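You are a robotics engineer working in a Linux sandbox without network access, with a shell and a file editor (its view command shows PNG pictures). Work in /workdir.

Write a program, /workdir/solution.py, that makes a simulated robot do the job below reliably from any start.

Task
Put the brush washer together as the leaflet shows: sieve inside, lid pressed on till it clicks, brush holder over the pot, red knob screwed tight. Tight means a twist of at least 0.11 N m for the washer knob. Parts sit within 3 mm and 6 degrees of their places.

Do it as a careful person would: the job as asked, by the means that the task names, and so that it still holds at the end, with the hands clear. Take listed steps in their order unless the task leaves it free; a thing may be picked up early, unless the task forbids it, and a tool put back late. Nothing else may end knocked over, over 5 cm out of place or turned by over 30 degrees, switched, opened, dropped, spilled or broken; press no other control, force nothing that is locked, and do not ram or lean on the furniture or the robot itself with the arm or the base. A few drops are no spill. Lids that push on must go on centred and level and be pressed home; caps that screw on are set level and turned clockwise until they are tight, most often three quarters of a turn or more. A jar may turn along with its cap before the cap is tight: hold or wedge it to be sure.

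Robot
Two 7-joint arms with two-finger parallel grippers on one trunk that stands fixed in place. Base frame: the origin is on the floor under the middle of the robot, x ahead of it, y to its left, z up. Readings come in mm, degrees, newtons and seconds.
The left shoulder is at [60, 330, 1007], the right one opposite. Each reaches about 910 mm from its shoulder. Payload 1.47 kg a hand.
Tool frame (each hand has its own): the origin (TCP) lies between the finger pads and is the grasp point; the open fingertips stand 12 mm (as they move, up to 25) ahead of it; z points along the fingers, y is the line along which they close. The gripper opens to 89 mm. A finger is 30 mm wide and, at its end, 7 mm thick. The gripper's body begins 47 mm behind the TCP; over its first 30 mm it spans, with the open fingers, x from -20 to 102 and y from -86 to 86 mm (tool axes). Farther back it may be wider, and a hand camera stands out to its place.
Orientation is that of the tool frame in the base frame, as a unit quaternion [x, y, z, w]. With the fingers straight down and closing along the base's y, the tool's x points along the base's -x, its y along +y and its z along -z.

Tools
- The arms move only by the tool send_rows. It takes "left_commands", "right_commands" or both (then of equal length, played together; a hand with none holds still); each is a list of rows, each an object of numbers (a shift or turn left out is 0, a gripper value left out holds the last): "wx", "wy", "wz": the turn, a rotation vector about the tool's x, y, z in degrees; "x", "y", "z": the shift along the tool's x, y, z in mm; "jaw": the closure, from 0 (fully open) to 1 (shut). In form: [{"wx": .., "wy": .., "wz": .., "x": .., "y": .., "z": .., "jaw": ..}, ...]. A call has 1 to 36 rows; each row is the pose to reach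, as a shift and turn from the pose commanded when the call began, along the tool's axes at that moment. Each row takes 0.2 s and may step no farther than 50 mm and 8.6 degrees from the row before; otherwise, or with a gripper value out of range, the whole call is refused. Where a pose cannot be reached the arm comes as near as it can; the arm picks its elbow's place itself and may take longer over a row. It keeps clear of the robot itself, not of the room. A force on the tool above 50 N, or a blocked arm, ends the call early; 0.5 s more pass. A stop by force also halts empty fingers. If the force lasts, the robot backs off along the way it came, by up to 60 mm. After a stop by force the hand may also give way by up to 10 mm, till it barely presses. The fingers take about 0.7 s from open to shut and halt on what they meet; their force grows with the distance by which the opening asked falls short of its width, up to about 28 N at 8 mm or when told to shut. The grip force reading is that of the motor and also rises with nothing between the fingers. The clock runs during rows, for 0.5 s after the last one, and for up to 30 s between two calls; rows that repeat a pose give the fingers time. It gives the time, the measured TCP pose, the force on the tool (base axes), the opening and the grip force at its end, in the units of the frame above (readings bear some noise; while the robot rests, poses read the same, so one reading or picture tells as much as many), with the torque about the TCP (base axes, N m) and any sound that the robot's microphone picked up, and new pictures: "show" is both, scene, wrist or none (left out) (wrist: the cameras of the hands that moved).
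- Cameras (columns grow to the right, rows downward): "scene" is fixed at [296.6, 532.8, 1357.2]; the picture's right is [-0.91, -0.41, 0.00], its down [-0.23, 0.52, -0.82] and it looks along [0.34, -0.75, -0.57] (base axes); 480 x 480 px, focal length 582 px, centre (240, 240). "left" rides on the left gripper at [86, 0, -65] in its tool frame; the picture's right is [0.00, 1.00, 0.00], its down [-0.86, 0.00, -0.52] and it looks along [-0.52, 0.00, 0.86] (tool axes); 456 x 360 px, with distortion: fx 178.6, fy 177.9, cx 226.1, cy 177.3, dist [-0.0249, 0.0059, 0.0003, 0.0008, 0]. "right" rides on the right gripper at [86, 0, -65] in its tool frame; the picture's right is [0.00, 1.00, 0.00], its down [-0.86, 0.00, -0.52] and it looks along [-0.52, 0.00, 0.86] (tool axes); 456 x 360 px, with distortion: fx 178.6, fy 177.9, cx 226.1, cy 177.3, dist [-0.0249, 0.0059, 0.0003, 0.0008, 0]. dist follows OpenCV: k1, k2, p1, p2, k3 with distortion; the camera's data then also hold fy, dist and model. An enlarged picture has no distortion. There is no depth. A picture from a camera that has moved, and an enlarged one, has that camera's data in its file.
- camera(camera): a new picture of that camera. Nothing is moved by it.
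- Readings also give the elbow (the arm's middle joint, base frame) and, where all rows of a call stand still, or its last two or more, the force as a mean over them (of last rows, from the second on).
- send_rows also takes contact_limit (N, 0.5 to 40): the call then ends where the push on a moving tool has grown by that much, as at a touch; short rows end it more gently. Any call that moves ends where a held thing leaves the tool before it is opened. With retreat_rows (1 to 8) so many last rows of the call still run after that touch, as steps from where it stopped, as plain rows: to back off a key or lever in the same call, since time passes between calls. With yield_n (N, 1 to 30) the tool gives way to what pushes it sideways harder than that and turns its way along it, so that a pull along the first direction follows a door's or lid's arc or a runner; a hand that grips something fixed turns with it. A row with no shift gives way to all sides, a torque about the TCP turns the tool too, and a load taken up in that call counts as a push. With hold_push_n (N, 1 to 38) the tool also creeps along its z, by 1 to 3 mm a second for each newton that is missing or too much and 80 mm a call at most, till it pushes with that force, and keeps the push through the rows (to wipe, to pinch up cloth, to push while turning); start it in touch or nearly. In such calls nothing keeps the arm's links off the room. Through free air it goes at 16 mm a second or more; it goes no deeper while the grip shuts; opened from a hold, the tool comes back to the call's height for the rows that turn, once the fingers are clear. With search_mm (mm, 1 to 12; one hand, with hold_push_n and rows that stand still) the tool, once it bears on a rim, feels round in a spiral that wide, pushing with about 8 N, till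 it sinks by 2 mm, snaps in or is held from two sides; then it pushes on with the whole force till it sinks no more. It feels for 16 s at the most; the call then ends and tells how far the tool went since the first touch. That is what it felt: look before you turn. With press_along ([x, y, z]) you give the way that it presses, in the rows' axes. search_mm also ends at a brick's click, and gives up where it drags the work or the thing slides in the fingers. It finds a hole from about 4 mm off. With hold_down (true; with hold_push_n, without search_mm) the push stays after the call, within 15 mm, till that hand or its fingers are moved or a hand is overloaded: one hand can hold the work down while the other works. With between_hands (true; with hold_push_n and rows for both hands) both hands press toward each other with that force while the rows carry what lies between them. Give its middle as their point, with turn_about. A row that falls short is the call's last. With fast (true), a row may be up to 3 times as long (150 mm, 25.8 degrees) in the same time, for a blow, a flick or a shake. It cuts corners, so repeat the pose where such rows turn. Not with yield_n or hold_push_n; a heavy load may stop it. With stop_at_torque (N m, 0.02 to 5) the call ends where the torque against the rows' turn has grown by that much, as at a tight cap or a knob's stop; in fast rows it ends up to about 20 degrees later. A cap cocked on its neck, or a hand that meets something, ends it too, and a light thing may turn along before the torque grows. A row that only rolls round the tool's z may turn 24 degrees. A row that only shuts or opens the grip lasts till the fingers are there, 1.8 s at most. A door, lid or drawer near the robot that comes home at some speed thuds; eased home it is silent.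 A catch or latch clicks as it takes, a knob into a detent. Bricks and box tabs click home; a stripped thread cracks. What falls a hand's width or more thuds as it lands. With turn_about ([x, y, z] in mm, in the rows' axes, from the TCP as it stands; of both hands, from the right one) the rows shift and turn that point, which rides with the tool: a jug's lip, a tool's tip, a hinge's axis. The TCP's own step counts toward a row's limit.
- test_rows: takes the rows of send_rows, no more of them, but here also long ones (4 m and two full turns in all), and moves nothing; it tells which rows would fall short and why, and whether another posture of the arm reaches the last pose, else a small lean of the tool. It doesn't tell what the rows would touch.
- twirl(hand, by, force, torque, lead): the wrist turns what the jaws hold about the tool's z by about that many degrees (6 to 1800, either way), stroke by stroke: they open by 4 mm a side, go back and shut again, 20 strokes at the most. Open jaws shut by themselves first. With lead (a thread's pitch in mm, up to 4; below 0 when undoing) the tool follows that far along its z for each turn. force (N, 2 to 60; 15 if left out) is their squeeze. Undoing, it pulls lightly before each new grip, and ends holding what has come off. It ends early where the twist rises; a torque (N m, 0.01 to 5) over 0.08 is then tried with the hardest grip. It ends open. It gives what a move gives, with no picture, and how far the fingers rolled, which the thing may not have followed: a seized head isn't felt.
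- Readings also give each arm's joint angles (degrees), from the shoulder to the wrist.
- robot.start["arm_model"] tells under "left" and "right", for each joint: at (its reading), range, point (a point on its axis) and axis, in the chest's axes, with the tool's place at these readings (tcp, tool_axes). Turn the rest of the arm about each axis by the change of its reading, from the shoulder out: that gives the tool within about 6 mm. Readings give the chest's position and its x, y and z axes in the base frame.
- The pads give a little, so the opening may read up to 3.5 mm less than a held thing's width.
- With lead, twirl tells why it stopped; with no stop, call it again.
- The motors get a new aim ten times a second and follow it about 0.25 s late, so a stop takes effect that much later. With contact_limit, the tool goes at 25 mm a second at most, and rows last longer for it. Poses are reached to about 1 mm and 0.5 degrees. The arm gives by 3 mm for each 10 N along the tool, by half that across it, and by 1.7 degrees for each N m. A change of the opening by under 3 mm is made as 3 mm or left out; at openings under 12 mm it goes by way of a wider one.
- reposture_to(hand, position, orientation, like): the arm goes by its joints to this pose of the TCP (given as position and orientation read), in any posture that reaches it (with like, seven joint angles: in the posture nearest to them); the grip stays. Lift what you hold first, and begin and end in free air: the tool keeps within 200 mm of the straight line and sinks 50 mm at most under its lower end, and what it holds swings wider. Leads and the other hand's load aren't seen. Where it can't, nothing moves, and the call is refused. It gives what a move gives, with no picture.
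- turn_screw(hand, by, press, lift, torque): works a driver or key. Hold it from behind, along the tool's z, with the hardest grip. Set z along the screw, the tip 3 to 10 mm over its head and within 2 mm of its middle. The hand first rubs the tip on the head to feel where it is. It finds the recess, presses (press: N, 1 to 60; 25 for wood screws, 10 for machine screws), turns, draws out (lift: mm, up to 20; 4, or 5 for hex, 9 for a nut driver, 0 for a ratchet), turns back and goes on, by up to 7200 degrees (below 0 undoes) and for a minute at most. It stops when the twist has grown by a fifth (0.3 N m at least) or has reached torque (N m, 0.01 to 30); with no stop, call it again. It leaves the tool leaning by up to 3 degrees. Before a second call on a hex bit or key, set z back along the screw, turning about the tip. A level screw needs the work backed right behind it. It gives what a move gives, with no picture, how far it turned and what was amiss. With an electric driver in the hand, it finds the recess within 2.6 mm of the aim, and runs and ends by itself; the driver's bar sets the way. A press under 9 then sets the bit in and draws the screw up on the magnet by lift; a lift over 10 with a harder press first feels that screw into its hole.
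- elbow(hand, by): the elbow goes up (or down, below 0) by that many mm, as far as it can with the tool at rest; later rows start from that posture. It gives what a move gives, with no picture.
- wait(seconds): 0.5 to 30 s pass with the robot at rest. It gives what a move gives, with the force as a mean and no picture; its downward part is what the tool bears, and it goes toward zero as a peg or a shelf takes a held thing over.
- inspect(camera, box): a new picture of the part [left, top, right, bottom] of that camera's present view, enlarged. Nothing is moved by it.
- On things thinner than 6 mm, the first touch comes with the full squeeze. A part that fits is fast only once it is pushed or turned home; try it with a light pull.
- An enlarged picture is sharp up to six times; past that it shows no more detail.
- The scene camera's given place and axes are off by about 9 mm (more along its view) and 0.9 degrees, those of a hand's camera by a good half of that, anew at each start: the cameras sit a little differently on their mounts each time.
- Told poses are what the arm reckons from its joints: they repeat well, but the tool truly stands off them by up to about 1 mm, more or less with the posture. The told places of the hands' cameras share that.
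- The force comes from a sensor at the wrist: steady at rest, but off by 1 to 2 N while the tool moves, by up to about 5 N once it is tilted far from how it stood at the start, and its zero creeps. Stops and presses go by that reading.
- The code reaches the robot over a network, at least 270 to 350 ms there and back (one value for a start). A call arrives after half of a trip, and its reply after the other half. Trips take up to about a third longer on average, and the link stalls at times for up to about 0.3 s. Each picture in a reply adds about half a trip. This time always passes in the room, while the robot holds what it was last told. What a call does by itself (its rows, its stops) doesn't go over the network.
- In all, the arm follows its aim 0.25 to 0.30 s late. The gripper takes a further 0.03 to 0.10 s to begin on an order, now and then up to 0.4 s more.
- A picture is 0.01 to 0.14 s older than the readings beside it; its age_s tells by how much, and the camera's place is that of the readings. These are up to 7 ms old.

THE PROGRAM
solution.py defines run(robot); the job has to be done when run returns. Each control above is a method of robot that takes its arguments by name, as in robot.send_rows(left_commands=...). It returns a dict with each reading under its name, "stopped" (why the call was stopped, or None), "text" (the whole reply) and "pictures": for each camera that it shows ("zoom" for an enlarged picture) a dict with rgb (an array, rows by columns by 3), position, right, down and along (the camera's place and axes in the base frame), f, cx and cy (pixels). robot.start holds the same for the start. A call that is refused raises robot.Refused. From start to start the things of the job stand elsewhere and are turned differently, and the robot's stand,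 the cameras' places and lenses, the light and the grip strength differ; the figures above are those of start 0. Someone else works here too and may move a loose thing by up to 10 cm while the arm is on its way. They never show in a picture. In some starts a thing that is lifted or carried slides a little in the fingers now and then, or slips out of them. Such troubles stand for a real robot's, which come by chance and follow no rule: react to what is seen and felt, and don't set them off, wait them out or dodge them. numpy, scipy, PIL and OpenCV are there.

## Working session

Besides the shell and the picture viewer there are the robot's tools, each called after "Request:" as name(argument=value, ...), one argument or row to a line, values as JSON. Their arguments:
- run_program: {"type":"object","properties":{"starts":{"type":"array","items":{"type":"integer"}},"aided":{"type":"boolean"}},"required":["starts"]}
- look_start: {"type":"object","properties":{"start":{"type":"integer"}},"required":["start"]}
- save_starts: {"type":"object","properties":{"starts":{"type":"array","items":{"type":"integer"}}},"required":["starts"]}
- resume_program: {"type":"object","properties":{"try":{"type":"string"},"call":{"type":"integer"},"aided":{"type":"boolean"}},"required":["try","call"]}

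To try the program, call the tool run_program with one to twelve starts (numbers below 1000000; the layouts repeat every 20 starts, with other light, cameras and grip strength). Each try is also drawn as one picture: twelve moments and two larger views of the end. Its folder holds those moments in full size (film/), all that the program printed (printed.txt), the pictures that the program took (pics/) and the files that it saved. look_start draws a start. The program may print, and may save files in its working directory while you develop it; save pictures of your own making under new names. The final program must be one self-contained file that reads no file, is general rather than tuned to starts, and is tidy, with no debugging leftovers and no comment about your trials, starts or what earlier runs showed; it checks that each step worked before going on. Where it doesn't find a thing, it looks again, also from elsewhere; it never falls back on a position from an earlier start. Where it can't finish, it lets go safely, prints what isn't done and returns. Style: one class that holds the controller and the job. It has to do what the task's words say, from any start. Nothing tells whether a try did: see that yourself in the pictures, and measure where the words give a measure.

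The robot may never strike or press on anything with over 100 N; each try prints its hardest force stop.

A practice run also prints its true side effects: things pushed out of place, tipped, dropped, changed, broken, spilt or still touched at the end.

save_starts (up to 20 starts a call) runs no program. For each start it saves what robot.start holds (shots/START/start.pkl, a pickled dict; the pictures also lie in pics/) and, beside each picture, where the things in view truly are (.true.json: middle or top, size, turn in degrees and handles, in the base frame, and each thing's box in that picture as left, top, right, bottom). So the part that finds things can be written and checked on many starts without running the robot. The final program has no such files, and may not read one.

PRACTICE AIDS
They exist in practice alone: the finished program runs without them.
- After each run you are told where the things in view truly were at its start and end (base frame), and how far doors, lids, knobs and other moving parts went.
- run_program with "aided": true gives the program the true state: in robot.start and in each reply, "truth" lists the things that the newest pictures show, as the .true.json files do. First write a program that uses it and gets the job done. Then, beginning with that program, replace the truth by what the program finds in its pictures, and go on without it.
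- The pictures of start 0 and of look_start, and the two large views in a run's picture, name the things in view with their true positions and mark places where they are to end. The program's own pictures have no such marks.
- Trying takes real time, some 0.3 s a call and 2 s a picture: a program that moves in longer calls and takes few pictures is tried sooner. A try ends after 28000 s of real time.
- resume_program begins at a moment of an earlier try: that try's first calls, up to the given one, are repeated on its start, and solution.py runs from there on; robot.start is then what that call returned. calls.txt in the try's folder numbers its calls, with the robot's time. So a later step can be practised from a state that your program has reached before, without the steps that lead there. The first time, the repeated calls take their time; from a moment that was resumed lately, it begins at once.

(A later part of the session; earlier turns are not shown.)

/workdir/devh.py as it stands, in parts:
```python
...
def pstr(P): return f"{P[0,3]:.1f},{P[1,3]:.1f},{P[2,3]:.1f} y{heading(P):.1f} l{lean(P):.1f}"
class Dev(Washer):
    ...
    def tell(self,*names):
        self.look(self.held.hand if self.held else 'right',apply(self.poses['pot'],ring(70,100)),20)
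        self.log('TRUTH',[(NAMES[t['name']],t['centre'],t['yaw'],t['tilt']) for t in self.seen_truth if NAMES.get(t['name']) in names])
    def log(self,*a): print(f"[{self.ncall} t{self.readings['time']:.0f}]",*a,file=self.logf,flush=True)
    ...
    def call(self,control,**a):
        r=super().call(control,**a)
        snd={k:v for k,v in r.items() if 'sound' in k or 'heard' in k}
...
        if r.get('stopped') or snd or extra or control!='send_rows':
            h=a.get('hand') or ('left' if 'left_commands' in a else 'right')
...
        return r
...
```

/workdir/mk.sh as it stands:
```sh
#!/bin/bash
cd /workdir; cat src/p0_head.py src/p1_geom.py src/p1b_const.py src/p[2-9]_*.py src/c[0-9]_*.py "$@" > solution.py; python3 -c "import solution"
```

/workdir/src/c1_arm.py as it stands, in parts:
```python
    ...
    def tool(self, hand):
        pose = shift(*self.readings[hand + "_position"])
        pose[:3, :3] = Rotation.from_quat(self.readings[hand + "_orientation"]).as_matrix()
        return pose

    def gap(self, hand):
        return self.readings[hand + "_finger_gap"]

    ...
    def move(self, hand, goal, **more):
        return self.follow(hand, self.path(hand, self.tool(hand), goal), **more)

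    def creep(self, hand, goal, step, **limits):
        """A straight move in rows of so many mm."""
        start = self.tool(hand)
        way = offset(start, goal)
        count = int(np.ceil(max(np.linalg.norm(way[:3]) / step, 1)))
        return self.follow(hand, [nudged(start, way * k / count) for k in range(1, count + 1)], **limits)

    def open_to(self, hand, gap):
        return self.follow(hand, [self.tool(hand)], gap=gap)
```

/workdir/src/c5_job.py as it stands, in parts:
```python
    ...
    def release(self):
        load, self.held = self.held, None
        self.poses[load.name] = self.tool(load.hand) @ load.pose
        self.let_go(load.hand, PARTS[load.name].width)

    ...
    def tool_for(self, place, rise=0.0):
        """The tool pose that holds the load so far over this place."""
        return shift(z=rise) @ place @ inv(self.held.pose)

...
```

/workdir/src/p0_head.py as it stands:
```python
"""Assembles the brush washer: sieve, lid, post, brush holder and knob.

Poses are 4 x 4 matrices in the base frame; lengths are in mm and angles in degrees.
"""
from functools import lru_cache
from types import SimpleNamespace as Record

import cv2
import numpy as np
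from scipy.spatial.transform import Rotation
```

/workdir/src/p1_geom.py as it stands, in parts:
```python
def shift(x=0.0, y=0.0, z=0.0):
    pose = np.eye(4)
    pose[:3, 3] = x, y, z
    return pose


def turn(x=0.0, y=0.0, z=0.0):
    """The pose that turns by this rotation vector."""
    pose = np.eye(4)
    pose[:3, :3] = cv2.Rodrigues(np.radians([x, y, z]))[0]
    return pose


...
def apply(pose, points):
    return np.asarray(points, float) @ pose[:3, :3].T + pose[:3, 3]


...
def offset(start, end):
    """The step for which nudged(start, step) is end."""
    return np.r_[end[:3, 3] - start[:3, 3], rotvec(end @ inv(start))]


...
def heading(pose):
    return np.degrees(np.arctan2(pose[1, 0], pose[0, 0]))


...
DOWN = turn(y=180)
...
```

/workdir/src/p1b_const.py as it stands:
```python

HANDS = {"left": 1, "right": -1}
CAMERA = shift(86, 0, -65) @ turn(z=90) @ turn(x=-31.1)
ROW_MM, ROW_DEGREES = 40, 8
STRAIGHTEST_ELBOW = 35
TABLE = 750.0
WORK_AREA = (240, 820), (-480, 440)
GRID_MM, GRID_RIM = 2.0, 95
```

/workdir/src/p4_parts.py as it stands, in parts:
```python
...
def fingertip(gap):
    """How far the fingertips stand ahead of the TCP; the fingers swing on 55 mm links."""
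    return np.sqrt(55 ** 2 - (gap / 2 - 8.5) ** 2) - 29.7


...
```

```bash
cd /workdir && cat src/c4* src/c5* devh.py e1.py e3.py dv.py st.py
```

```text
    # ---- finding things ----

    def measure(self, name, views, guesses, slack, blurs):
        """The thing fitted to the views from the best of these guesses."""
        trials = [fit(views, THINGS[name].form, guess, slack, blurs, self.bodies([name])) for guess in guesses]
        return max(trials, key=lambda trial: trial.score)

    def recognise(self, name, views):
        """Searches the whole table for a thing; gives the fit that is most like it."""
        flat = name in ("board", "pot")
        best = Record(score=0, rank=0)
        for likeness, pose in candidates(views, THINGS[name], WORK_AREA, TABLE + (0 if flat else 5), 3):
            guesses = [pose, pose @ turn(z=180)] if name in ("board", "holder") else [pose]
            trial = self.measure(name, views, guesses, [5, 5, 3, 1, 1, 4] if flat else [5, 5, 4, 3, 3, 4],
                                 (4, 3, 2, 1.5, 1))
            trial.rank = likeness * trial.score
            best = max(best, trial, key=lambda trial: trial.rank)
        return best if best.rank > 0.2 else None

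    def lookout(self, hand, turn_number=0):
        side = HANDS[hand]
        x, y = [(450, 200), (400, 260), (500, 150)][turn_number % 3]
        return shift(x, side * y - 20, 1080) @ turn(z=side * 5) @ DOWN

    def survey(self, turn_number=0):
        """Looks at the table with both hands and notes where things are."""
        for hand in sorted(HANDS, key=lambda hand: HANDS[hand] * self.tool(hand)[1, 3]):
            self.travel(hand, self.lookout(hand, turn_number))
            if self.mount[hand] is CAMERA and not self.load(hand):
                self.calibrate(hand)
        views = [self.look(hand, [(x, y, TABLE) for x in (290, 770) for y in span], 0)
                 for hand in HANDS for span in ((-430, 20), (-60, 390))]
        for view in views:
            view.slack = 0.7, 0.25
        for name in "board", "pot", "post", "sieve", "lid", "holder", "knob":
            if name in self.fitted or (self.held and self.held.name == name):
                continue
            found = self.find_post(views) if name == "post" else self.recognise(name, views)
            if found:
                self.note(name, found.pose)
            elif name in PARTS:
                self.poses.pop(name, None)

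    def find_post(self, views):
        guesses = [self.poses["post"]] if "post" in self.poses else []
        if "board" in self.poses:
            guesses.append(self.poses["board"] @ BLOCK)
        found = guesses and self.measure("post", views, guesses, [3, 3, 2, 1, 1, 3], (3, 2, 1.5, 1))
        return found if found and found.score > 0.45 else None

    def note(self, name, pose):
        """Notes a thing's pose; what is fitted to the pot goes with it."""
        if name == "pot":
            for part in self.fitted:
                self.poses[part] = pose @ inv(self.poses["pot"]) @ self.poses[part]
        self.poses[name] = pose

    def two_views(self, hand, station, points, margin, gap=None):
        """Views of the points from beside the station and from the station, where the hand stays."""
        asides = [shift(z=rise) @ shift(*station[:3, :2] @ step) @ station for rise in (10, 50)
                  for step in ((-60, 25), (-60, -25), (-20, 60), (-20, -60), (45, 45), (45, -45))]
        spare = self.postures(hand, asides)[1]
        room = self.room(hand, asides, gap or self.gap(hand), load=self.load(hand))
        aside = asides[np.argmax(np.minimum(spare, 4) + np.minimum(room, 15))]
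        views = []
        for pose in aside, station:
            self.travel(hand, pose, gap)
            views.append(self.look(hand, points, margin))
        return [view for view in views if view]

    def examine(self, name, route):
        """Looks closely at a loose part from over it, and notes its pose."""
        form, pose = THINGS[name].form, self.poses[name]
        views = self.two_views(route.hand, backed(route.take.tool, HOVER), apply(pose, form.cloud), 12,
                               PARTS[name].width + 2 * FINGER_ROOM)
        guesses = [pose]
        if name == "knob":
            flat = shift(*pose[:2, 3], TABLE + 5)
            guesses += [flat @ turn(z=yaw) @ turn(y=25) for yaw in range(0, 360, 60)]
        found = self.measure(name, views, guesses, [8, 8, 5, 8, 8, 6], (4, 3, 2, 1.2, 0.7, 0.4, 0.3))
        if found.score < 0.5:
            raise Setback(f"the {name} is not where it was")
        self.poses[name] = found.pose

    def check_load(self, views):
        """Measures how the part lies in the fingers now."""
        load = self.held
        hand_form = self.hand_body(load.hand)[0]
        riding = [Record(**{**vars(view), "pose": self.mount[load.hand], "hands": [(hand_form, np.eye(4))],
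                            "slack": (0.01, 0.01)}) for view in views]
        body = fit(riding, THINGS[load.name].form, load.pose, [0.4, 0.4, 2, 0.5, 2.5, 0.5, 0.04],
                   (2, 1.2, 0.7, 0.4, 0.3), pivot=apply(inv(load.pose), (0, 0, 12)))
        if body.score < 0.4:
            raise Setback(f"the {load.name} has shifted in the fingers")
        load.pose = body.pose
        return riding, body

    # ---- handling ----

    def fetch(self, name):
        """Picks the part up; gives the route that it is to go."""
        route = self.plan(name)
        for _ in range(3):
            self.park("left" if route.hand == "right" else "right")
            self.examine(name, route)
            route, looked = self.plan(name), route
            if route.hand == looked.hand:
                break
        hand, tool, width = route.hand, route.take.tool, PARTS[name].width
        self.travel(hand, backed(tool, HOVER - 5), width + 2 * FINGER_ROOM)
        for by in 12, 0:
            if self.creep(hand, backed(tool, by), 4, contact_limit=6)["stopped"]:
                self.move(hand, backed(self.tool(hand), HOVER))
                raise Setback(f"something is in the way of the {name}")
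        self.open_to(hand, 0)
        if not -4.5 < self.gap(hand) - width < 2:
            self.let_go(hand, width)
            raise Setback(f"the fingers missed the {name}")
        place = route.take.place
        centring = shift(y=-(inv(self.tool(hand)) @ tool)[1, 3])
        self.held = Record(name=name, hand=hand, pose=centring @ inv(self.tool(hand)) @ place)
        del self.poses[name]
        self.move(hand, shift(z=42 if name == "post" else 25) @ self.tool(hand))
        return route

    def let_go(self, hand, width):
        self.open_to(hand, width + 2 * FINGER_ROOM)
        self.move(hand, backed(self.tool(hand), HOVER))

    def release(self):
        load, self.held = self.held, None
        self.poses[load.name] = self.tool(load.hand) @ load.pose
        self.let_go(load.hand, PARTS[load.name].width)

    def look_at_load(self):
        load = self.held
        return self.look(load.hand, apply(self.tool(load.hand) @ load.pose, THINGS[load.name].form.cloud), 8)

    def tool_for(self, place, rise=0.0):
        """The tool pose that holds the load so far over this place."""
        return shift(z=rise) @ place @ inv(self.held.pose)

    def set_down(self, place):
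        """Stands the load on the board."""
        hand = self.held.hand
        self.travel(hand, self.tool_for(place, 25))
        self.check_load([self.look_at_load()])
        self.move(hand, self.tool_for(place, 7))
        self.creep(hand, self.tool_for(place, -6), 0.7, contact_limit=3)
        self.release()

    def line_up(self, place):
        """Brings the load over its seat by sight; gives the seat's pose."""
        name, hand = self.held.name, self.held.hand
        part = PARTS[name]
        base, within = self.poses[part.base], inv(self.poses[part.base]) @ place
        mouth = {"sieve": ring(45, 78, x=POT_AXIS), "lid": ring(45, 78, x=POT_AXIS), "post": ring(16, 48, x=SOCKET_AXIS),
                 "holder": np.vstack([ring(9, 125), ring(9, 166)]), "knob": np.vstack([ring(9, 125), ring(9, 166)])}[name]
        views = self.two_views(hand, self.tool_for(place, part.entry + 25), apply(base, mouth), 14)
        self.check_load([self.look_at_load(), views[-1]])
        for view in views:
            view.hands.append((THINGS[name].form, view.pose @ inv(self.mount[hand]) @ self.held.pose))
        found = self.measure(part.base, views, [base], [5, 5, 2, 0.5, 0.5, 3], (3, 2, 1.2, 0.7, 0.4, 0.3))
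        if found.score < 0.45:
            raise Setback(f"the {part.base} is not where it was")
        self.note(part.base, found.pose)
        return found.pose @ within



import pickle,time,traceback,os
np.set_printoptions(precision=2,suppress=True,linewidth=200)
DUMP=True
NAMES={'brush washer pot':'pot','washer sieve':'sieve','washer post':'post','brush holder':'holder','splash lid':'lid','washer knob':'knob','washer parts board':'board'}
def draw(view,bodies,others=()):
    im=np.clip(view.rgb,0,255).astype(np.uint8).copy()
    for b in bodies:
        p,w=visible_edges(view,b.form,b.pose,list(others))
        for u in project(view,apply(b.pose,p))[0]: cv2.circle(im,tuple(np.round(u*8).astype(int)),6,(0,255,0),-1,cv2.LINE_AA,3)
    return im[::-1,::-1]
def pstr(P): return f"{P[0,3]:.1f},{P[1,3]:.1f},{P[2,3]:.1f} y{heading(P):.1f} l{lean(P):.1f}"
class Dev(Washer):
    def __init__(self,robot):
        self.logf=open('log.txt','w'); self.ncall=0; self.nim=0; self.surveying=False
        if 'arm_model' in robot.start and not RESUME: super().__init__(robot)
        else:
            st=pickle.load(open(RESUME,'rb')); self.__dict__.update(st); self.robot=robot; self.readings.update(robot.start)
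            for h in HANDS:
                if np.allclose(self.mount[h],CAMERA): self.mount[h]=CAMERA
        me=self; self.seen_truth=[]
        class Count:
            Refused=robot.Refused
            def __getattr__(s,n):
                def f(**k):
                    me.ncall+=1; r=getattr(robot,n)(**k)
                    if r.get('truth'): me.seen_truth=r['truth']
                    return r
                return f
        self.robot=Count()
    def true(self,name,pose):
        for t in self.seen_truth:
            if NAMES.get(t['name'])==name:
                c={'pot':(0,0,39),'sieve':(0,0,44),'lid':(0,0,14.5),'post':(0,0,83),'holder':(0,-6,6),'knob':(0,0,7),'board':(0,0,15.5)}[name]
                return f"ERR {apply(pose,c)-t['centre']} yaw {wrap(heading(pose)-t['yaw'],THINGS[name].period or 1e-3):.1f} tilt {t.get('tilt')}"
        return ''
    def tell(self,*names):
        self.look(self.held.hand if self.held else 'right',apply(self.poses['pot'],ring(70,100)),20)
        self.log('TRUTH',[(NAMES[t['name']],t['centre'],t['yaw'],t['tilt']) for t in self.seen_truth if NAMES.get(t['name']) in names])
    def log(self,*a): print(f"[{self.ncall} t{self.readings['time']:.0f}]",*a,file=self.logf,flush=True)
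    def save(self,tag):
        st={k:v for k,v in self.__dict__.items() if k not in('robot','logf')}
        st['readings']={k:v for k,v in st['readings'].items() if k!='pictures'}
        pickle.dump(st,open(f'state_{tag}.pkl','wb')); self.log('SAVED',tag)
    def dump(self,kind,name,views,body,guess,others=()):
        if not DUMP: return
        vs=[Record(**{**vars(v),'rgb':v.rgb.astype(np.float16),'slopes':None}) for v in views]
        T=[t for t in self.seen_truth if NAMES.get(t['name'])==name]
        pickle.dump(dict(kind=kind,name=name,views=vs,pose=body.pose,guess=guess,others=others,truth=T,tools={h:self.tool(h) for h in HANDS},hand=self.held and self.held.hand),open(f'd{self.nim:03d}_{kind}_{name}.pkl','wb'))
    def pic(self,tag,views,body,others=()):
        self.nim+=1
        cv2.imwrite(f'f{self.nim:03d}_{tag}.jpg',np.hstack([draw(v,[body],others) for v in views])[...,::-1])
    def call(self,control,**a):
        r=super().call(control,**a)
        snd={k:v for k,v in r.items() if 'sound' in k or 'heard' in k}
        extra=[l[:150] for l in r['text'].split('\n') if not l.startswith(('left','right','time','chest','stopped in','stops so','heard'))]
        if r.get('stopped') or snd or extra or control!='send_rows':
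            h=a.get('hand') or ('left' if 'left_commands' in a else 'right')
            self.log('  call',control,h,(r.get('stopped') or '')[11:75],snd or '',extra or '','F',r.get(h+'_force'),'M',r.get(h+'_moment'),'at',pstr(self.tool(h)),'gap',self.gap(h))
        return r
    def survey(self,*a):
        self.surveying=True
        try: super().survey(*a)
        finally: self.surveying=False
        self.log('survey',' | '.join(n+' '+pstr(p) for n,p in self.poses.items()))
    def measure(self,name,views,guesses,slack,blurs):
        b=super().measure(name,views,guesses,slack,blurs)
        if not self.surveying:
            self.pic(name,views,b,self.bodies([name])); self.dump('fit',name,views,b,guesses[0],self.bodies([name])); self.log('measure',name,f'f{self.nim} score {b.score:.2f} n{b.seen}',pstr(b.pose),'moved',offset(guesses[0],b.pose),self.true(name,b.pose))
        return b
    def check_load(self,views):
        before=self.held.pose; riding,b=super().check_load(views)
        self.pic('held',riding,b); self.dump('held',self.held.name,riding,b,before); self.log('held',f'f{self.nim} score {b.score:.2f} n{b.seen} moved',offset(before,b.pose),self.true(self.held.name,self.tool(self.held.hand)@b.pose))
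        return riding,b
    def plan(self,name):
        t=time.time(); r=super().plan(name)
        self.log('plan',name,r.hand,f'cost {r.cost:.0f} take',pstr(r.take.tool),'put',pstr(r.put.tool),'RELAY' if r.spot is not None else '',f'{time.time()-t:.1f}s'); return r
    def way(self,hand,goal,gap):
        w=super().way(hand,goal,gap)
        if w.fault: self.log('way fault',hand,f'{w.fault:.1f}',pstr(goal))
        return w
RESUME=None
def probe(w,place,top,bottom,step,fmax):
    h=w.held.hand
    w.move(h,w.tool_for(place,top+6)); w.move(h,w.tool_for(place,top))
    out=[]
    for k in range(int((top-bottom)/step)):
        r=w.call('send_rows',**{h+'_commands':[dict(zip('xyz',(w.tool(h)[:3,:3].T@[0,0,-step]).tolist()))]})
        e=offset(place,w.tool(h)@w.held.pose); F=r[h+'_force']
        w.log('   probe',e[:3],F,r[h+'_moment'],[l for l in r['text'].split('\n') if not l.startswith(('left','right','time','chest'))])
        if abs(F[2])>fmax or r['stopped']: break
def run(robot):
    w=Dev(robot)
    try:
        w.survey(); fails=0
        for name in PARTS:
            w.save('before_'+name)
            while True:
                try: route=w.fetch(name)
                except Setback as e:
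                    w.log('SETBACK',e); fails+=1
                    if fails>3: raise
                    w.survey(); continue
                if route.spot is None: break
                w.set_down(route.put.place)
            place=w.line_up(route.put.place); w.place=place
            w.save('over_'+name)
            e=PARTS[name].entry; h=route.hand
            if name=='sieve':
                w.move(h,w.tool_for(place,e+8)); w.creep(h,w.tool_for(place,10),4,contact_limit=5); probe(w,place,6,-8,1,5)
            if name=='lid': probe(w,place,e+3,-22,2,44)
            if name=='post': w.move(h,w.tool_for(place,e+8)); w.creep(h,w.tool_for(place,8),2,contact_limit=5); probe(w,place,2,-14,2,30)
            if name=='holder': probe(w,place,e+3,-14,2,25)
            if name=='knob':
                probe(w,place,e+3,-6,1,6)
                r=w.call('twirl',hand=h,by=720,force=15,torque=0.15,lead=1.0); w.log(r['text'])
            w.release(); w.fitted.append(name)
    except Exception: traceback.print_exc()
RESUME='/workdir/runs/010_start1/state_over_knob.pkl'
def run(robot):
    w=Dev(robot); h='right'; place=w.place
    w.move(h,w.tool_for(place,22)); w.move(h,w.tool_for(place,17))
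    w.creep(h,w.tool_for(place,-2),0.7,contact_limit=3)
    w.open_to(h,44); w.held=None
    w.tell('knob','holder','post','pot')
    T=w.tool(h); k=apply(w.poses['post'],(0,0,160))
    G=shift(k[0],k[1],T[2,3])@turn(z=heading(T))@np.diag([1,-1,-1,1.])
    w.move(h,G)
    for i in range(8):
        r=w.call('twirl',hand=h,by=400,force=20,torque=0.16,lead=1.0)
        if i>3: w.tell('knob','holder','post','pot'); w.log({k:v for k,v in r.items() if not k.startswith(('left','right','chest','text','truth'))})
        T=w.tool(h); w.move(h,shift(k[0],k[1],T[2,3])@turn(z=heading(T))@np.diag([1,-1,-1,1.]))
import pickle,sys,time,glob,numpy as np
from PIL import Image
exec(''.join(open(f).read() for f in ['/workdir/src/p0_head.py','/workdir/src/p1_geom.py','/workdir/src/p1b_const.py']+sorted(glob.glob('/workdir/src/p[2-9]_*.py'))))
np.set_printoptions(precision=2,suppress=True,linewidth=170)
NAMES={'brush washer pot':'pot','washer sieve':'sieve','washer post':'post','brush holder':'holder','splash lid':'lid','washer knob':'knob','washer parts board':'board','brush washer leaflet':'leaflet'}
def truth(T):
    out={}
    for t in T:
        if t['name'] in NAMES:
            n=NAMES[t['name']]; P=shift(t['centre'][0],t['centre'][1],t['foot_top_z'][0])@turn(z=t['yaw'])
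            out[n]=P@shift(0,6,0) if n=='holder' else P
    return out
def revive(v):
    v.rgb=v.rgb.astype(np.float32); v.slopes=[cv2.Sobel(v.rgb,cv2.CV_32F,x,1-x,scale=1/8) for x in(1,0)]; return v
def draw(view,bodies,scale=1,others=()):
    im=cv2.resize(np.clip(view.rgb.astype(np.float32),0,255).astype(np.uint8),None,fx=scale,fy=scale,interpolation=cv2.INTER_CUBIC)
    for b in bodies:
        p,w=visible_edges(view,b.form,b.pose,[(o.form,o.pose) for o in bodies if o is not b]+list(others))
        for u in (project(view,apply(b.pose,p))[0]+.5)*scale-.5: cv2.circle(im,tuple(np.round(u*8).astype(int)),5,(0,255,0),-1,cv2.LINE_AA,3)
    return im
def sheet(ims,out,cols=4,rot=True):
    h=max(i.shape[0] for i in ims); w=max(i.shape[1] for i in ims)
    W=np.zeros((h*((len(ims)+cols-1)//cols),w*min(cols,len(ims)),3),np.uint8)
    for k,i in enumerate(ims): W[k//cols*h:k//cols*h+i.shape[0],k%cols*w:k%cols*w+i.shape[1]]=i[::-1,::-1] if rot else i
    Image.fromarray(W).save(out)
import sys,glob
from PIL import Image, ImageDraw
d=sys.argv[1]; fs=[f for k in sys.argv[2:] for f in sorted(glob.glob(f'runs/{d}*/f{int(k):03d}_*.jpg'))]
ims=[Image.open(f) for f in fs]
cols=2 if len(ims)>3 else 1
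w=max(i.width for i in ims)
W=Image.new('RGB',(w*cols,360*((len(ims)+cols-1)//cols)))
for k,(i,f) in enumerate(zip(ims,fs)):
    ImageDraw.Draw(i).text((3,3),f[5:],fill=(255,0,255)); W.paste(i,(k%cols*w,k//cols*360))
W.save('v/a.png')
```

View /workdir/start0/pics/000_scene.png

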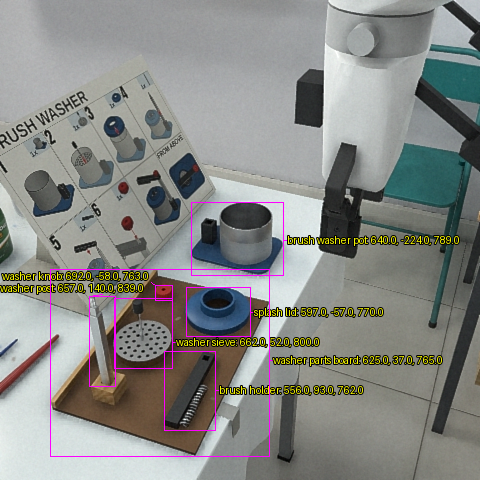

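```bash
cd /workdir && ls runs && cut -c1-260 runs/012_*/log.txt | head -40; echo; cut -c1-260 runs/013_*/log.txt | head -12
```

```text
002_start1
003_start1
004_start0
005_start3
006_start14
006_start16
006_start3
006_start7
007_start1
007_start10
007_start15
007_start17
007_start19
007_start2
007_start5
007_start6
007_start8
008_start3
009_start3
010_start1
010_start7
011_start14
011_start19
011_start2
011_start7
012_start1
013_start1
[172 t265]   call send_rows right row 18 (right hand): the force on the tool changed by as much as   F [1.4, -0.6, 0.4] M [0.11, 0.1, 0.0] at 510.6,-197.3,944.6 y46.6 l177.0 gap 25.3
[174 t266] TRUTH [('pot', [458.0, -201.0, 789.0], 3.0, 0), ('post', [511.0, -199.0, 841.0], -177.0, 1), ('holder', [460.0, -207.0, 898.0], 3.0, 7), ('knob', [510.0, -199.0, 923.0], 124.0, 1)]
[176 t298]   call twirl right   ['fingers rolled: 400.0', 'strokes: 4'] F [0.7, -0.8, 0.5] M [0.12, 0.12, -0.01] at 511.0,-198.9,943.6 y6.7 l179.6 gap 38.5
[177 t298] TRUTH [('pot', [458.0, -201.0, 789.0], 3.0, 0), ('post', [511.0, -199.0, 841.0], -178.0, 0), ('holder', [461.0, -206.0, 898.0], 2.0, 7), ('knob', [511.0, -199.0, 922.0], 84.0, 0)]
[178 t328]   call twirl right   ['fingers rolled: 400.0', 'strokes: 4'] F [0.4, -0.7, 0.3] M [0.11, 0.06, 0.0] at 512.5,-199.9,942.7 y-33.1 l179.2 gap 38.5
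[179 t328] TRUTH [('pot', [458.0, -201.0, 789.0], 3.0, 0), ('post', [511.0, -199.0, 841.0], -177.0, 1), ('holder', [460.0, -207.0, 898.0], 3.0, 7), ('knob', [510.0, -199.0, 921.0], 46.0, 1)]
[180 t356]   call twirl right   ['fingers rolled: 400.0', 'strokes: 4'] F [0.7, -0.7, 0.6] M [0.1, 0.11, -0.02] at 513.2,-201.0,941.7 y-73.7 l179.0 gap 38.5
[181 t356] TRUTH [('pot', [458.0, -201.0, 789.0], 3.0, 0), ('post', [511.0, -199.0, 841.0], -177.0, 1), ('holder', [460.0, -207.0, 898.0], 3.0, 7), ('knob', [510.0, -199.0, 920.0], 5.0, 1)]
[182 t385]   call twirl right   ['fingers rolled: 400.0', 'strokes: 3'] F [0.5, -0.7, 0.8] M [0.1, 0.09, 0.0] at 514.4,-199.6,941.4 y-113.9 l178.2 gap 38.5
[183 t385] TRUTH [('pot', [458.0, -201.0, 789.0], 3.0, 0), ('post', [511.0, -199.0, 841.0], -177.0, 1), ('holder', [460.0, -207.0, 898.0], 2.0, 7), ('knob', [510.0, -199.0, 919.0], -37.0, 1)]
[184 t423]   call twirl right   ['fingers rolled: 400.0', 'strokes: 4'] F [0.9, -0.6, 0.3] M [0.09, 0.13, -0.01] at 514.4,-199.4,940.4 y26.0 l178.3 gap 38.5
[185 t423] TRUTH [('pot', [458.0, -201.0, 789.0], 3.0, 0), ('post', [511.0, -199.0, 841.0], -177.0, 1), ('holder', [460.0, -207.0, 902.0], 1.0, 3), ('knob', [510.0, -200.0, 917.0], -77.0, 1)]

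[172 t263]   call send_rows right row 9 (right hand): the force on the tool changed by as much as    F [0.1, -0.7, 0.7] M [0.11, 0.02, -0.01] at 509.5,-197.1,952.8 y46.6 l177.0 gap 25.3
[174 t265] TRUTH [('pot', [458.0, -201.0, 789.0], 3.0, 0), ('post', [511.0, -199.0, 841.0], -177.0, 1), ('holder', [460.0, -207.0, 898.0], 3.0, 7), ('knob', [505.0, -200.0, 927.0], 113.0, 43)]
[176 t288]   call twirl right ut on nothing  ['fingers rolled: 180.0', 'strokes: 2', 'stopped: the grip shut on nothing'] F [0.2, -0.8, 0.5] M [0.1, 0.04, -0.01] at 514.1,-201.8,952.0 y46.5 l179.8 gap 14.7
[178 t309]   call twirl right ut on nothing {'heard': 'thud'} ['fingers rolled: 180.0', 'strokes: 2', 'stopped: the grip shut on nothing'] F [0.4, -0.9, 0.5] M [0.14, 0.06, -0.01] at 510.8,-196.7,950.6 y46.2 l179.6 gap 0.0
[180 t312]   call twirl right e shut, and hold nothing  ['fingers rolled: 0.0', 'strokes: 0', 'stopped: the jaws are shut, and hold nothing'] F [0.1, -0.9, 0.4] M [0.13, 0.02, 0.0] at 510.3,-198.4,951.0 y46.2 l179.7 gap 0.0
[182 t316]   call twirl right e shut, and hold nothing  ['fingers rolled: 0.0', 'strokes: 0', 'stopped: the jaws are shut, and hold nothing'] F [0.2, -0.3, 0.4] M [0.05, 0.04, 0.0] at 510.3,-198.3,951.1 y46.2 l179.6 gap 0.0
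[184 t319]   call twirl right e shut, and hold nothing  ['fingers rolled: 0.0', 'strokes: 0', 'stopped: the jaws are shut, and hold nothing'] F [0.4, -0.6, 0.6] M [0.09, 0.05, -0.01] at 509.8,-198.1,951.2 y46.2 l179.7 gap 0.0
[185 t319] TRUTH [('pot', [459.0, -200.0, 789.0], 4.0, 0), ('post', [512.0, -196.0, 841.0], -176.0, 1), ('holder', [461.0, -205.0, 897.0], 4.0, 8), ('knob', [494.0, -224.0, 768.0], -13.0, 37)]
[185 t319] {'stopped': 'the jaws are shut, and hold nothing', 'time': 319.3, 'fingers rolled': 0.0, 'strokes': 0, 'pictures': {}}
[187 t323]   call twirl right e shut, and hold nothing  ['fingers rolled: 0.0', 'strokes: 0', 'stopped: the jaws are shut, and hold nothing'] F [0.5, -0.8, 0.8] M [0.13, 0.08, -0.01] at 508.7,-198.7,951.1 y46.2 l179.7 gap 0.0
[188 t323] TRUTH [('pot', [459.0, -200.0, 789.0], 4.0, 0), ('post', [512.0, -196.0, 841.0], -176.0, 1), ('holder', [461.0, -205.0, 897.0], 4.0, 8), ('knob', [494.0, -224.0, 768.0], -13.0, 37)]
[188 t323] {'stopped': 'the jaws are shut, and hold nothing', 'time': 323.3, 'fingers rolled': 0.0, 'strokes': 0, 'pictures': {}}
```

```bash
cd /workdir && cut -c1-230 runs/010_start1/log.txt | grep -v probe | head -70; ls runs/010_start1 | head -60; tail -5 runs/010_start1/calls.txt | cut -c1-200
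```

```text
[10 t6] survey board 421.3,62.1,750.3 y-87.4 l0.1 | pot 457.4,-202.0,750.0 y2.4 l0.1 | post 457.1,163.3,757.2 y-89.6 l0.5 | sieve 458.9,75.6,757.0 y0.0 l0.3 | lid 390.9,-31.2,754.5 y-0.0 l0.1 | holder 344.5,154.6,755.6 y-77.8 l0.5
[10 t6] SAVED before_sieve
[10 t6] plan sieve right cost 19 take 459.6,75.2,841.1 y-60.0 l170.1 put 442.3,-202.6,843.7 y-12.6 l170.0  0.9s
[16 t29] measure sieve f1 score 0.84 n316 458.8,77.0,756.3 y1.3 l0.3 moved [-0.15  1.39 -0.69  0.54 -0.19  1.31] ERR [-0.26 -0.22  0.26] yaw -0.0 tilt 0
[16 t29] plan sieve right cost 2 take 458.7,76.6,840.5 y-28.7 l179.7 put 441.4,-202.4,843.8 y-12.6 l179.9  1.1s
[26 t47] held f2 score 0.82 n269 moved [ 0.49  0.02  1.25 -0.05  1.41  0.  ] ERR [-1.37  0.91 -1.4 ] yaw 0.0 tilt 0
[26 t47] measure pot f3 score 0.90 n310 458.2,-201.0,750.0 y2.3 l0.3 moved [ 0.74  0.99  0.04  0.26 -0.29 -0.1 ] ERR [-0.03 -0.08  0.04] yaw -0.7 tilt 0
[26 t47] SAVED over_sieve
[42 t70] SAVED before_lid
[42 t70] plan lid right cost 1 take 390.9,-31.1,790.6 y-15.0 l179.9 put 441.7,-201.9,854.0 y-12.7 l179.7  1.7s
[46 t76] measure lid f4 score 0.94 n433 391.2,-30.4,756.4 y-0.0 l0.2 moved [0.32 0.79 1.89 0.37 0.04 0.  ] ERR [0.22 0.55 0.9 ] yaw -0.0 tilt 0
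[46 t76] plan lid right cost 1 take 391.2,-30.5,792.4 y-0.0 l179.8 put 441.7,-201.9,854.0 y-12.7 l179.7  1.5s
[56 t92] held f5 score 0.75 n368 moved [-2.17 -0.21  1.91  0.15 -1.01  0.01] ERR [-0.54 -0.02 -1.91] yaw 0.0 tilt 0
[56 t92] measure pot f6 score 0.81 n265 459.1,-201.8,750.3 y2.3 l0.5 moved [ 0.91 -0.77  0.22  0.02 -0.19 -0.04] ERR [ 0.75 -0.87  0.25] yaw -0.7 tilt 0
[56 t92] SAVED over_lid
[73 t114] SAVED before_post
[73 t114] plan post right cost 7 take 456.5,164.4,885.5 y0.4 l179.5 put 512.0,-199.9,887.0 y-87.7 l179.5  0.1s
[77 t119] measure post f7 score 0.91 n230 457.7,165.4,755.1 y-86.4 l0.4 moved [ 0.64  2.1  -2.09  0.66 -0.1   3.15] ERR [ 0.18  0.13 -0.86] yaw 0.6 tilt 0
[77 t119] plan post right cost 7 take 456.9,165.0,883.4 y3.6 l179.6 put 512.0,-199.9,887.0 y-87.7 l179.5  0.2s
[87 t134] held f8 score 0.90 n185 moved [-1.   -0.74 -0.14  0.33  0.13 -0.36] ERR [ 0.02  0.68 -0.41] yaw 0.5 tilt 1
[87 t134] measure pot f9 score 0.95 n286 458.2,-200.8,750.9 y2.4 l0.2 moved [-0.88  0.98  0.63 -0.24  0.37  0.12] ERR [0.12 0.28 0.89] yaw -0.6 tilt 0
[87 t134] SAVED over_post
[101 t155] SAVED before_holder
[101 t155] plan holder right cost 5 take 351.0,125.4,782.5 y-77.8 l179.5 put 491.4,-199.1,925.7 y2.4 l179.8  1.0s
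[105 t161] measure holder f10 score 0.95 n229 344.9,155.3,756.1 y-78.0 l0.0 moved [ 0.39  0.76  0.58  0.29 -0.36 -0.17] ERR [0.01 0.09 0.14] yaw 0.0 tilt 0
[105 t161] plan holder right cost 5 take 351.1,126.0,783.0 y-78.0 l180.0 put 491.4,-199.1,925.7 y2.4 l179.8  0.6s
[115 t177] held f11 score 0.87 n141 moved [-1.17  0.09 -2.46 -0.15 -3.57 -0.01] ERR [-0.89 -0.13  2.55] yaw 0.3 tilt 0
[115 t177] measure post f12 score 0.96 n183 512.9,-197.5,757.3 y92.4 l0.5 moved [ 0.14 -0.37  6.58  0.17 -0.38 -0.39] ERR [ 0.49  1.02 -0.74] yaw -0.6 tilt 0
[115 t177] SAVED over_holder
[140 t206] SAVED before_knob
[140 t206] plan knob right cost 3 take 386.0,212.9,793.5 y60.0 l178.6 put 511.9,-198.2,938.5 y47.4 l179.8  0.2s
[144 t212] measure knob f13 score 0.64 n174 387.3,211.8,754.8 y57.6 l27.9 moved [  0.75  -1.43 -11.16 -26.46  15.49  59.25] ERR [0.32 1.03 1.03] yaw 0.0 tilt 28
[144 t212] plan knob right cost 21 take 387.3,226.4,782.3 y76.5 l170.2 put 365.9,-40.5,787.4 y47.5 l160.0 RELAY 3.4s
[151 t229] held f14 score 0.72 n94 moved [0.29 0.04 0.61 0.05 0.73 0.02] ERR [-0.34  0.18  0.31] yaw -0.0 tilt 1
[153 t234]   call send_rows right stopped: stopped in row 13 (right hand): the force on the tool changed by as much as was asked; the commanded pose now lies on the row's line, as far along as the tool got {} F [-0.4, -1.2, 1.0] a
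[155 t237] plan knob right cost 2 take 365.8,-40.1,784.8 y77.7 l180.0 put 511.9,-198.2,938.5 y47.4 l179.8  0.7s
[159 t242] measure knob f15 score 0.72 n174 366.3,-40.3,757.3 y-132.3 l1.5 moved [ 0.51 -0.23 -0.   -1.46 -0.1   0.01] ERR [0.26 0.89 1.31] yaw -0.0 tilt 0
[159 t242] plan knob right cost 2 take 366.2,-39.6,784.8 y77.7 l178.5 put 511.9,-198.2,938.5 y47.4 l179.8  0.7s
[169 t257] held f16 score 0.71 n96 moved [ 0.95  0.04  0.33  0.41  3.06 -0.02] ERR [0.46 0.97 0.86] yaw 0.0 tilt 2
[169 t257] measure post f17 score 0.81 n133 511.5,-197.8,758.2 y92.3 l0.6 moved [-1.44 -0.33  0.91 -0.13 -0.23 -0.07] ERR [-0.28  0.88  0.16] yaw -0.7 tilt 1
[169 t257] SAVED over_knob
[186 t319]   call twirl right stopped: None {} F [0.3, -0.8, 0.2] at 512.3,-196.9,942.8 y-133.6 l177.2 gap 38.5
[186 t319] time: 318.9
left_position: [349.1, 469.8, 1060.1]
left_orientation: [-0.502, 0.865, 0.001, 0.0]
left_force: [0.2, -0.2, 0.3]
left_mean force: [0.27, -0.25, 0.31]
left_moment: [0.05, 0.03, 0.01]
left_finger_gap: 88.9
left_grip_force: 0.0
left_joint angles: [25.9, -41.3, -36.1, 128.9, -23.0, 86.8, -121.2]
left_elbow: [-72.1, 427.9, 1254.9]
right_position: [512.3, -196.9, 942.8]
right_orientation: [-0.394, 0.919, -0.017, -0.018]
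right_force: [0.3, -0.8, 0.2]
right_mean force: [-0.01, -0.74, -0.02]
right_moment: [0.11, 0.03, -0.02]
right_finger_gap: 38.5
right_grip_force: 0.1
right_joint angles: [128.0, -9.8, -107.6, 116.7, -12.8, 63.0, 160.0]
right_elbow: [140.1, -351.0, 1293.0]
chest position: [0.1, -0.0, 1007.0]
chest axes: [[1.0, 0.0, 0.0], [0.0, 1.0, 0.0], [0.0, 0.0, 1.0]]
fingers rolled: 720.0
strokes: 5
calls.txt
f001_sieve.jpg
f002_held.jpg
f003_pot.jpg
f004_lid.jpg
f005_held.jpg
f006_pot.jpg
f007_post.jpg
f008_held.jpg
f009_pot.jpg
f010_holder.jpg
f011_held.jpg
f012_post.jpg
f013_knob.jpg
f014_held.jpg
f015_knob.jpg
f016_held.jpg
f017_post.jpg
film
film.png
log.txt
pics
printed.txt
solution.py
state_before_holder.pkl
state_before_knob.pkl
state_before_lid.pkl
state_before_post.pkl
state_before_sieve.pkl
state_over_holder.pkl
state_over_knob.pkl
state_over_lid.pkl
state_over_post.pkl
state_over_sieve.pkl
184 275.1 s send_rows
185 276.2 s send_rows
186 318.9 s twirl
187 320.2 s send_rows
188 321.5 s send_rows
```

```bash
cd /workdir && grep -n "probe" runs/010_start1/log.txt | sed -n 12,32p | cut -c1-200; cat > e4.py <<'EOF'
RESUME='/workdir/runs/010_start1/state_over_lid.pkl'
def still(w,h,n,**k):
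    r=w.call('send_rows',**{h+'_commands':[{'z':0.0}]*n},**k)
    w.log('still',k,pstr(w.tool(h)),r[h+'_force'],r.get(h+'_mean force'),r[h+'_moment'],r.get('heard'),r['stopped'],[l for l in r['text'].split('\n') if not l.startswith(('left','right','time','chest'))]); return r
def run(robot):
    w=Dev(robot); h='right'; place=w.place
    w.tell('lid','pot','sieve')
    # true offset known: use aided truth only to study the mechanics
    place=shift(-0.2,0.85,0)@place
    w.move(h,w.tool_for(place,20)); w.move(h,w.tool_for(place,15))
    w.creep(h,w.tool_for(place,-6),1.5,contact_limit=4)
    w.log('height',offset(place,w.tool(h)@w.held.pose))
    w.tell('lid','pot')
    w.open_to(h,70); w.held=None
    w.tell('lid','pot')
    T=shift(*apply(place,(0,0,12+fingertip(70)+6)))@turn(z=heading(w.tool(h))+180)@DOWN
    w.move(h,T)
    for f in (10,20,30,38):
        still(w,h,10,hold_push_n=f)
        w.tell('lid','pot')
    w.move(h,shift(z=50)@T)
    w.tell('lid','pot')
EOF
./mk.sh devh.py e4.py
```

```text
27:[60 t98]    probe [-0.17 -0.2   8.73] [0.4, -0.3, 1.2] [0.06, 0.09, 0.0] []
28:[61 t99]    probe [ 0.24 -0.32  7.83] [0.7, -0.7, 3.4] [0.09, 0.02, 0.01] []
29:[62 t100]    probe [ 0.58 -0.15  7.33] [-1.4, -2.4, 7.1] [0.24, 0.07, 0.01] []
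30:[63 t101]    probe [ 0.89 -0.03  7.14] [-1.7, -3.9, 10.6] [0.19, 0.2, 0.05] []
31:[64 t102]    probe [1.22 0.16 6.84] [-2.7, -4.0, 15.5] [0.26, 0.32, 0.01] []
32:[65 t103]    probe [1.46 0.05 6.45] [-4.7, -5.0, 20.4] [0.31, 0.46, -0.03] []
33:[66 t105]    probe [ 1.33 -0.25  6.46] [-7.1, -6.6, 26.0] [0.37, 0.62, -0.04] []
34:[67 t106]    probe [ 1.57 -0.36  6.36] [-9.0, -8.3, 32.2] [0.34, 0.76, -0.04] []
35:[68 t107]    probe [ 1.7  -0.47  6.27] [-10.5, -9.4, 35.0] [0.47, 0.81, -0.08] []
36:[69 t108]    probe [ 2.05 -0.08  5.88] [-12.3, -10.7, 40.1] [0.45, 0.99, -0.06] []
37:[70 t109]    probe [2.24 0.42 4.78] [-12.4, -9.5, 43.1] [0.24, 1.13, -0.03] []
38:[71 t110]    probe [2.99 0.91 3.67] [-11.4, -7.8, 45.0] [-0.13, 1.07, -0.15] []
46:[92 t145]    probe [-0.14  0.58  0.49] [0.5, -0.5, -0.1] [0.06, 0.05, 0.0] []
47:[93 t146]    probe [-0.11  0.68  0.29] [-0.4, -0.9, 4.5] [0.05, 0.14, -0.01] []
48:[94 t147]    probe [0.16 0.68 0.29] [-0.9, -1.0, 8.6] [0.01, 0.13, 0.0] []
49:[95 t148]    probe [0.36 0.98 0.19] [-2.2, -1.0, 12.8] [0.03, 0.18, 0.02] []
50:[96 t149]    probe [ 0.38  1.34 -1.  ] [-4.2, -0.7, 15.2] [0.08, 0.17, 0.03] []
51:[97 t150]    probe [ 0.77  1.56 -4.71] [-2.8, -1.0, 12.3] [0.04, 0.22, 0.04] []
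52:[98 t151]    probe [ 0.94  1.55 -4.8 ] [-3.6, 0.2, 14.7] [0.12, 0.25, 0.03] []
53:[99 t152]    probe [ 0.57  1.36 -8.31] [-3.0, 0.4, 12.3] [0.11, 0.22, 0.02] []
61:[118 t182]    probe [ 0.28 -0.19 26.6 ] [-0.5, -0.9, -0.3] [0.15, -0.1, 0.0] []
```

Request:
resume_program(
  try="runs/010_start1",
  call=56,
  aided=true,
)

```text
start 1: the program ran to its end; ended at 119 s after 18 calls; force stops 0; side effects: none; picture: runs/014_start1/film.png
truly, at the start (base frame, mm): brush washer pot middle [458.0, -201.0, 789.0], turned 3.0 degrees; washer sieve middle [459.0, 77.0, 800.0], turned -87.0 degrees; washer post middle [457.0, 165.0, 839.0], turned -87.0 degrees; brush holder middle [339.0, 154.0, 762.0], turned -78.0 degrees; splash lid middle [391.0, -31.0, 770.0], turned -87.0 degrees; washer knob middle [387.0, 214.0, 760.0], turned -169.0 degrees; brush washer leaflet middle [664.0, -180.0, 883.0], turned -95.0 degrees; washer parts board middle [421.0, 63.0, 765.0], turned -87.0 degrees; wide 26 mm flat paintbrush middle [594.0, 180.0, 756.0], turned 87.0 degrees; 6 mm round paintbrush middle [643.0, 205.0, 754.0], turned 89.0 degrees
truly, at the end (base frame, mm): brush washer pot middle [458.0, -201.0, 789.0], turned 3.0 degrees; washer sieve middle [443.0, -201.0, 803.0], turned -72.0 degrees; washer post middle [457.0, 165.0, 839.0], turned -87.0 degrees; brush holder middle [339.0, 154.0, 762.0], turned -78.0 degrees; splash lid middle [442.0, -202.0, 832.0], turned -97.0 degrees; washer knob middle [387.0, 214.0, 760.0], turned -169.0 degrees; brush washer leaflet middle [664.0, -180.0, 883.0], turned -95.0 degrees; washer parts board middle [421.0, 63.0, 765.0], turned -87.0 degrees; jar lid middle [610.0, 675.0, 809.0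], turned -16.0 degrees; water mister middle [820.0, -20.0, 862.0], turned -90.0 degrees; ochre paint jar middle [610.0, 675.0, 781.0], turned -16.0 degrees; water mister trigger middle [820.0, 10.0, 930.0], turned to -0.0 degrees (shut 0.0, open 20.0); plastic plate middle [670.0, 500.0, 756.0], turned -90.0 degrees; pencil middle [663.0, 371.0, 753.0], turned -22.0 degrees
truly, parts that move: water mister trigger turns from 0 (shut) to 20 (open) degrees: -0 at the start, -0 to -0 on the way, -0 at the end
```

```bash
cd /workdir && cut -c1-330 runs/014_start1/log.txt
```

```text
[57 t93] TRUTH [('pot', [458.0, -201.0, 789.0], 3.0, 0), ('sieve', [444.0, -201.0, 803.0], -72.0, 0), ('lid', [441.0, -201.0, 867.0], -100.0, 0)]
[60 t99]   call send_rows right row 8 (right hand): the force on the tool changed by as much as    F [0.3, -0.2, 0.0] M [0.02, 0.05, -0.01] at 443.2,-202.6,863.6 y-12.5 l178.8 gap 52.8
[60 t99] height [-0.62 -0.15  6.83  0.2   0.17  0.06]
[61 t99] TRUTH [('pot', [458.0, -201.0, 789.0], 3.0, 0), ('lid', [443.0, -203.0, 842.0], -100.0, 2)]
[63 t100] TRUTH [('pot', [458.0, -201.0, 789.0], 3.0, 0), ('lid', [444.0, -202.0, 838.0], -99.0, 6)]
[65 t105] still {'hold_push_n': 10} 442.8,-200.5,850.4 y-12.5 l179.7 [-2.8, -1.0, 9.7] [-2.51, -0.98, 9.02] [-0.09, 0.08, 0.0] None None []
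[66 t105] TRUTH [('pot', [458.0, -201.0, 789.0], 3.0, 0), ('lid', [442.0, -202.0, 834.0], -97.0, 0)]
[67 t109]   call send_rows right  {'heard': 'snap'}  F [-9.7, -1.6, 20.8] M [-0.29, 0.2, -0.08] at 442.8,-200.0,848.2 y-12.6 l179.2 gap 74.4
[67 t109] still {'hold_push_n': 20} 442.8,-200.0,848.2 y-12.6 l179.2 [-9.7, -1.6, 20.8] [-8.25, -1.83, 19.36] [-0.29, 0.2, -0.08] snap None ['heard: snap']
[68 t109] TRUTH [('pot', [458.0, -201.0, 789.0], 3.0, 0), ('lid', [442.0, -202.0, 832.0], -97.0, 0)]
[69 t113] still {'hold_push_n': 30} 442.9,-199.9,846.6 y-12.6 l179.2 [-12.5, -3.0, 28.6] [-12.58, -2.4, 28.94] [-0.49, 0.27, -0.09] None None []
[70 t113] TRUTH [('pot', [458.0, -201.0, 789.0], 3.0, 0), ('lid', [442.0, -202.0, 832.0], -97.0, 0)]
[71 t116] still {'hold_push_n': 38} 444.1,-199.9,838.8 y-12.5 l179.1 [-14.1, -6.8, 37.1] [-14.55, -4.89, 35.07] [-0.39, 0.21, 0.06] None None []
[72 t116] TRUTH [('pot', [458.0, -201.0, 789.0], 3.0, 0), ('lid', [442.0, -202.0, 832.0], -97.0, 0)]
[73 t118]   call send_rows right row 2 (right hand): the held thing left the tool; the commanded    F [0.6, -0.5, 0.6] M [0.06, 0.08, -0.01] at 439.7,-204.4,892.2 y-12.6 l179.0 gap 69.5
[74 t118] TRUTH [('pot', [458.0, -201.0, 789.0], 3.0, 0), ('lid', [442.0, -202.0, 832.0], -97.0, 0)]
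```

```bash
cd /workdir && cat >> devh.py <<'EOF'
def still(w,h,n,**k):
    r=w.call('send_rows',**{h+'_commands':[{'z':0.0}]*n},**k)
    w.log('still',k,pstr(w.tool(h)),r[h+'_force'],r[h+'_moment'],'gap',w.gap(h),r['stopped'],[l for l in r['text'].split('\n') if not l.startswith(('left','right','time','chest'))],[k for k in r if not k.startswith(('left','right','time','chest'))]); return r
EOF
cat > e4.py <<'EOF'
RESUME='/workdir/runs/010_start1/state_over_lid.pkl'
def run(robot):
    w=Dev(robot); h='right'; place=w.place
    place=shift(-0.5,1.2,0)@place
    for d in (0,0),(2.5,0),(0,-2.5),(-2,2):
        p=shift(*d)@place
        w.move(h,w.tool_for(p,25)); w.move(h,w.tool_for(p,13))
        still(w,h,2,hold_push_n=10,search_mm=5)
        w.log('height',offset(place,w.tool(h)@w.held.pose))
        w.tell('lid','pot')
        if d==(-2,2): break
        w.move(h,shift(z=15)@w.tool(h))
    for f in (20,30,38):
        still(w,h,8,hold_push_n=f)
        w.log('height',offset(place,w.tool(h)@w.held.pose))
        w.tell('lid','pot')
    w.release()
    w.tell('lid','pot')
EOF
./mk.sh devh.py e4.py
```

```text
(no output)
```

Request:
resume_program(
  try="runs/010_start1",
  call=56,
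  aided=true,
)

```text
start 1: the program ran to its end; ended at 169 s after 28 calls; force stops 0; side effects: none; picture: runs/015_start1/film.png
truly, at the start (base frame, mm): brush washer pot middle [458.0, -201.0, 789.0], turned 3.0 degrees; washer sieve middle [459.0, 77.0, 800.0], turned -87.0 degrees; washer post middle [457.0, 165.0, 839.0], turned -87.0 degrees; brush holder middle [339.0, 154.0, 762.0], turned -78.0 degrees; splash lid middle [391.0, -31.0, 770.0], turned -87.0 degrees; washer knob middle [387.0, 214.0, 760.0], turned -169.0 degrees; brush washer leaflet middle [664.0, -180.0, 883.0], turned -95.0 degrees; washer parts board middle [421.0, 63.0, 765.0], turned -87.0 degrees; wide 26 mm flat paintbrush middle [594.0, 180.0, 756.0], turned 87.0 degrees; 6 mm round paintbrush middle [643.0, 205.0, 754.0], turned 89.0 degrees
truly, at the end (base frame, mm): brush washer pot middle [456.0, -205.0, 789.0], turned 4.0 degrees; washer sieve middle [441.0, -205.0, 803.0], turned -71.0 degrees; washer post middle [457.0, 165.0, 839.0], turned -87.0 degrees; brush holder middle [339.0, 154.0, 762.0], turned -78.0 degrees; splash lid middle [440.0, -206.0, 832.0], turned -94.0 degrees; washer knob middle [387.0, 214.0, 760.0], turned -169.0 degrees; brush washer leaflet middle [664.0, -180.0, 883.0], turned -95.0 degrees; washer parts board middle [421.0, 63.0, 765.0], turned -87.0 degrees; jar lid middle [610.0, 675.0, 809.0], turned -16.0 degrees; water mister middle [820.0, -20.0, 862.0], turned -90.0 degrees; ochre paint jar middle [610.0, 675.0, 781.0], turned -16.0 degrees; plastic plate middle [670.0, 500.0, 756.0], turned -90.0 degrees; pencil middle [663.0, 371.0, 753.0], turned -22.0 degrees
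```

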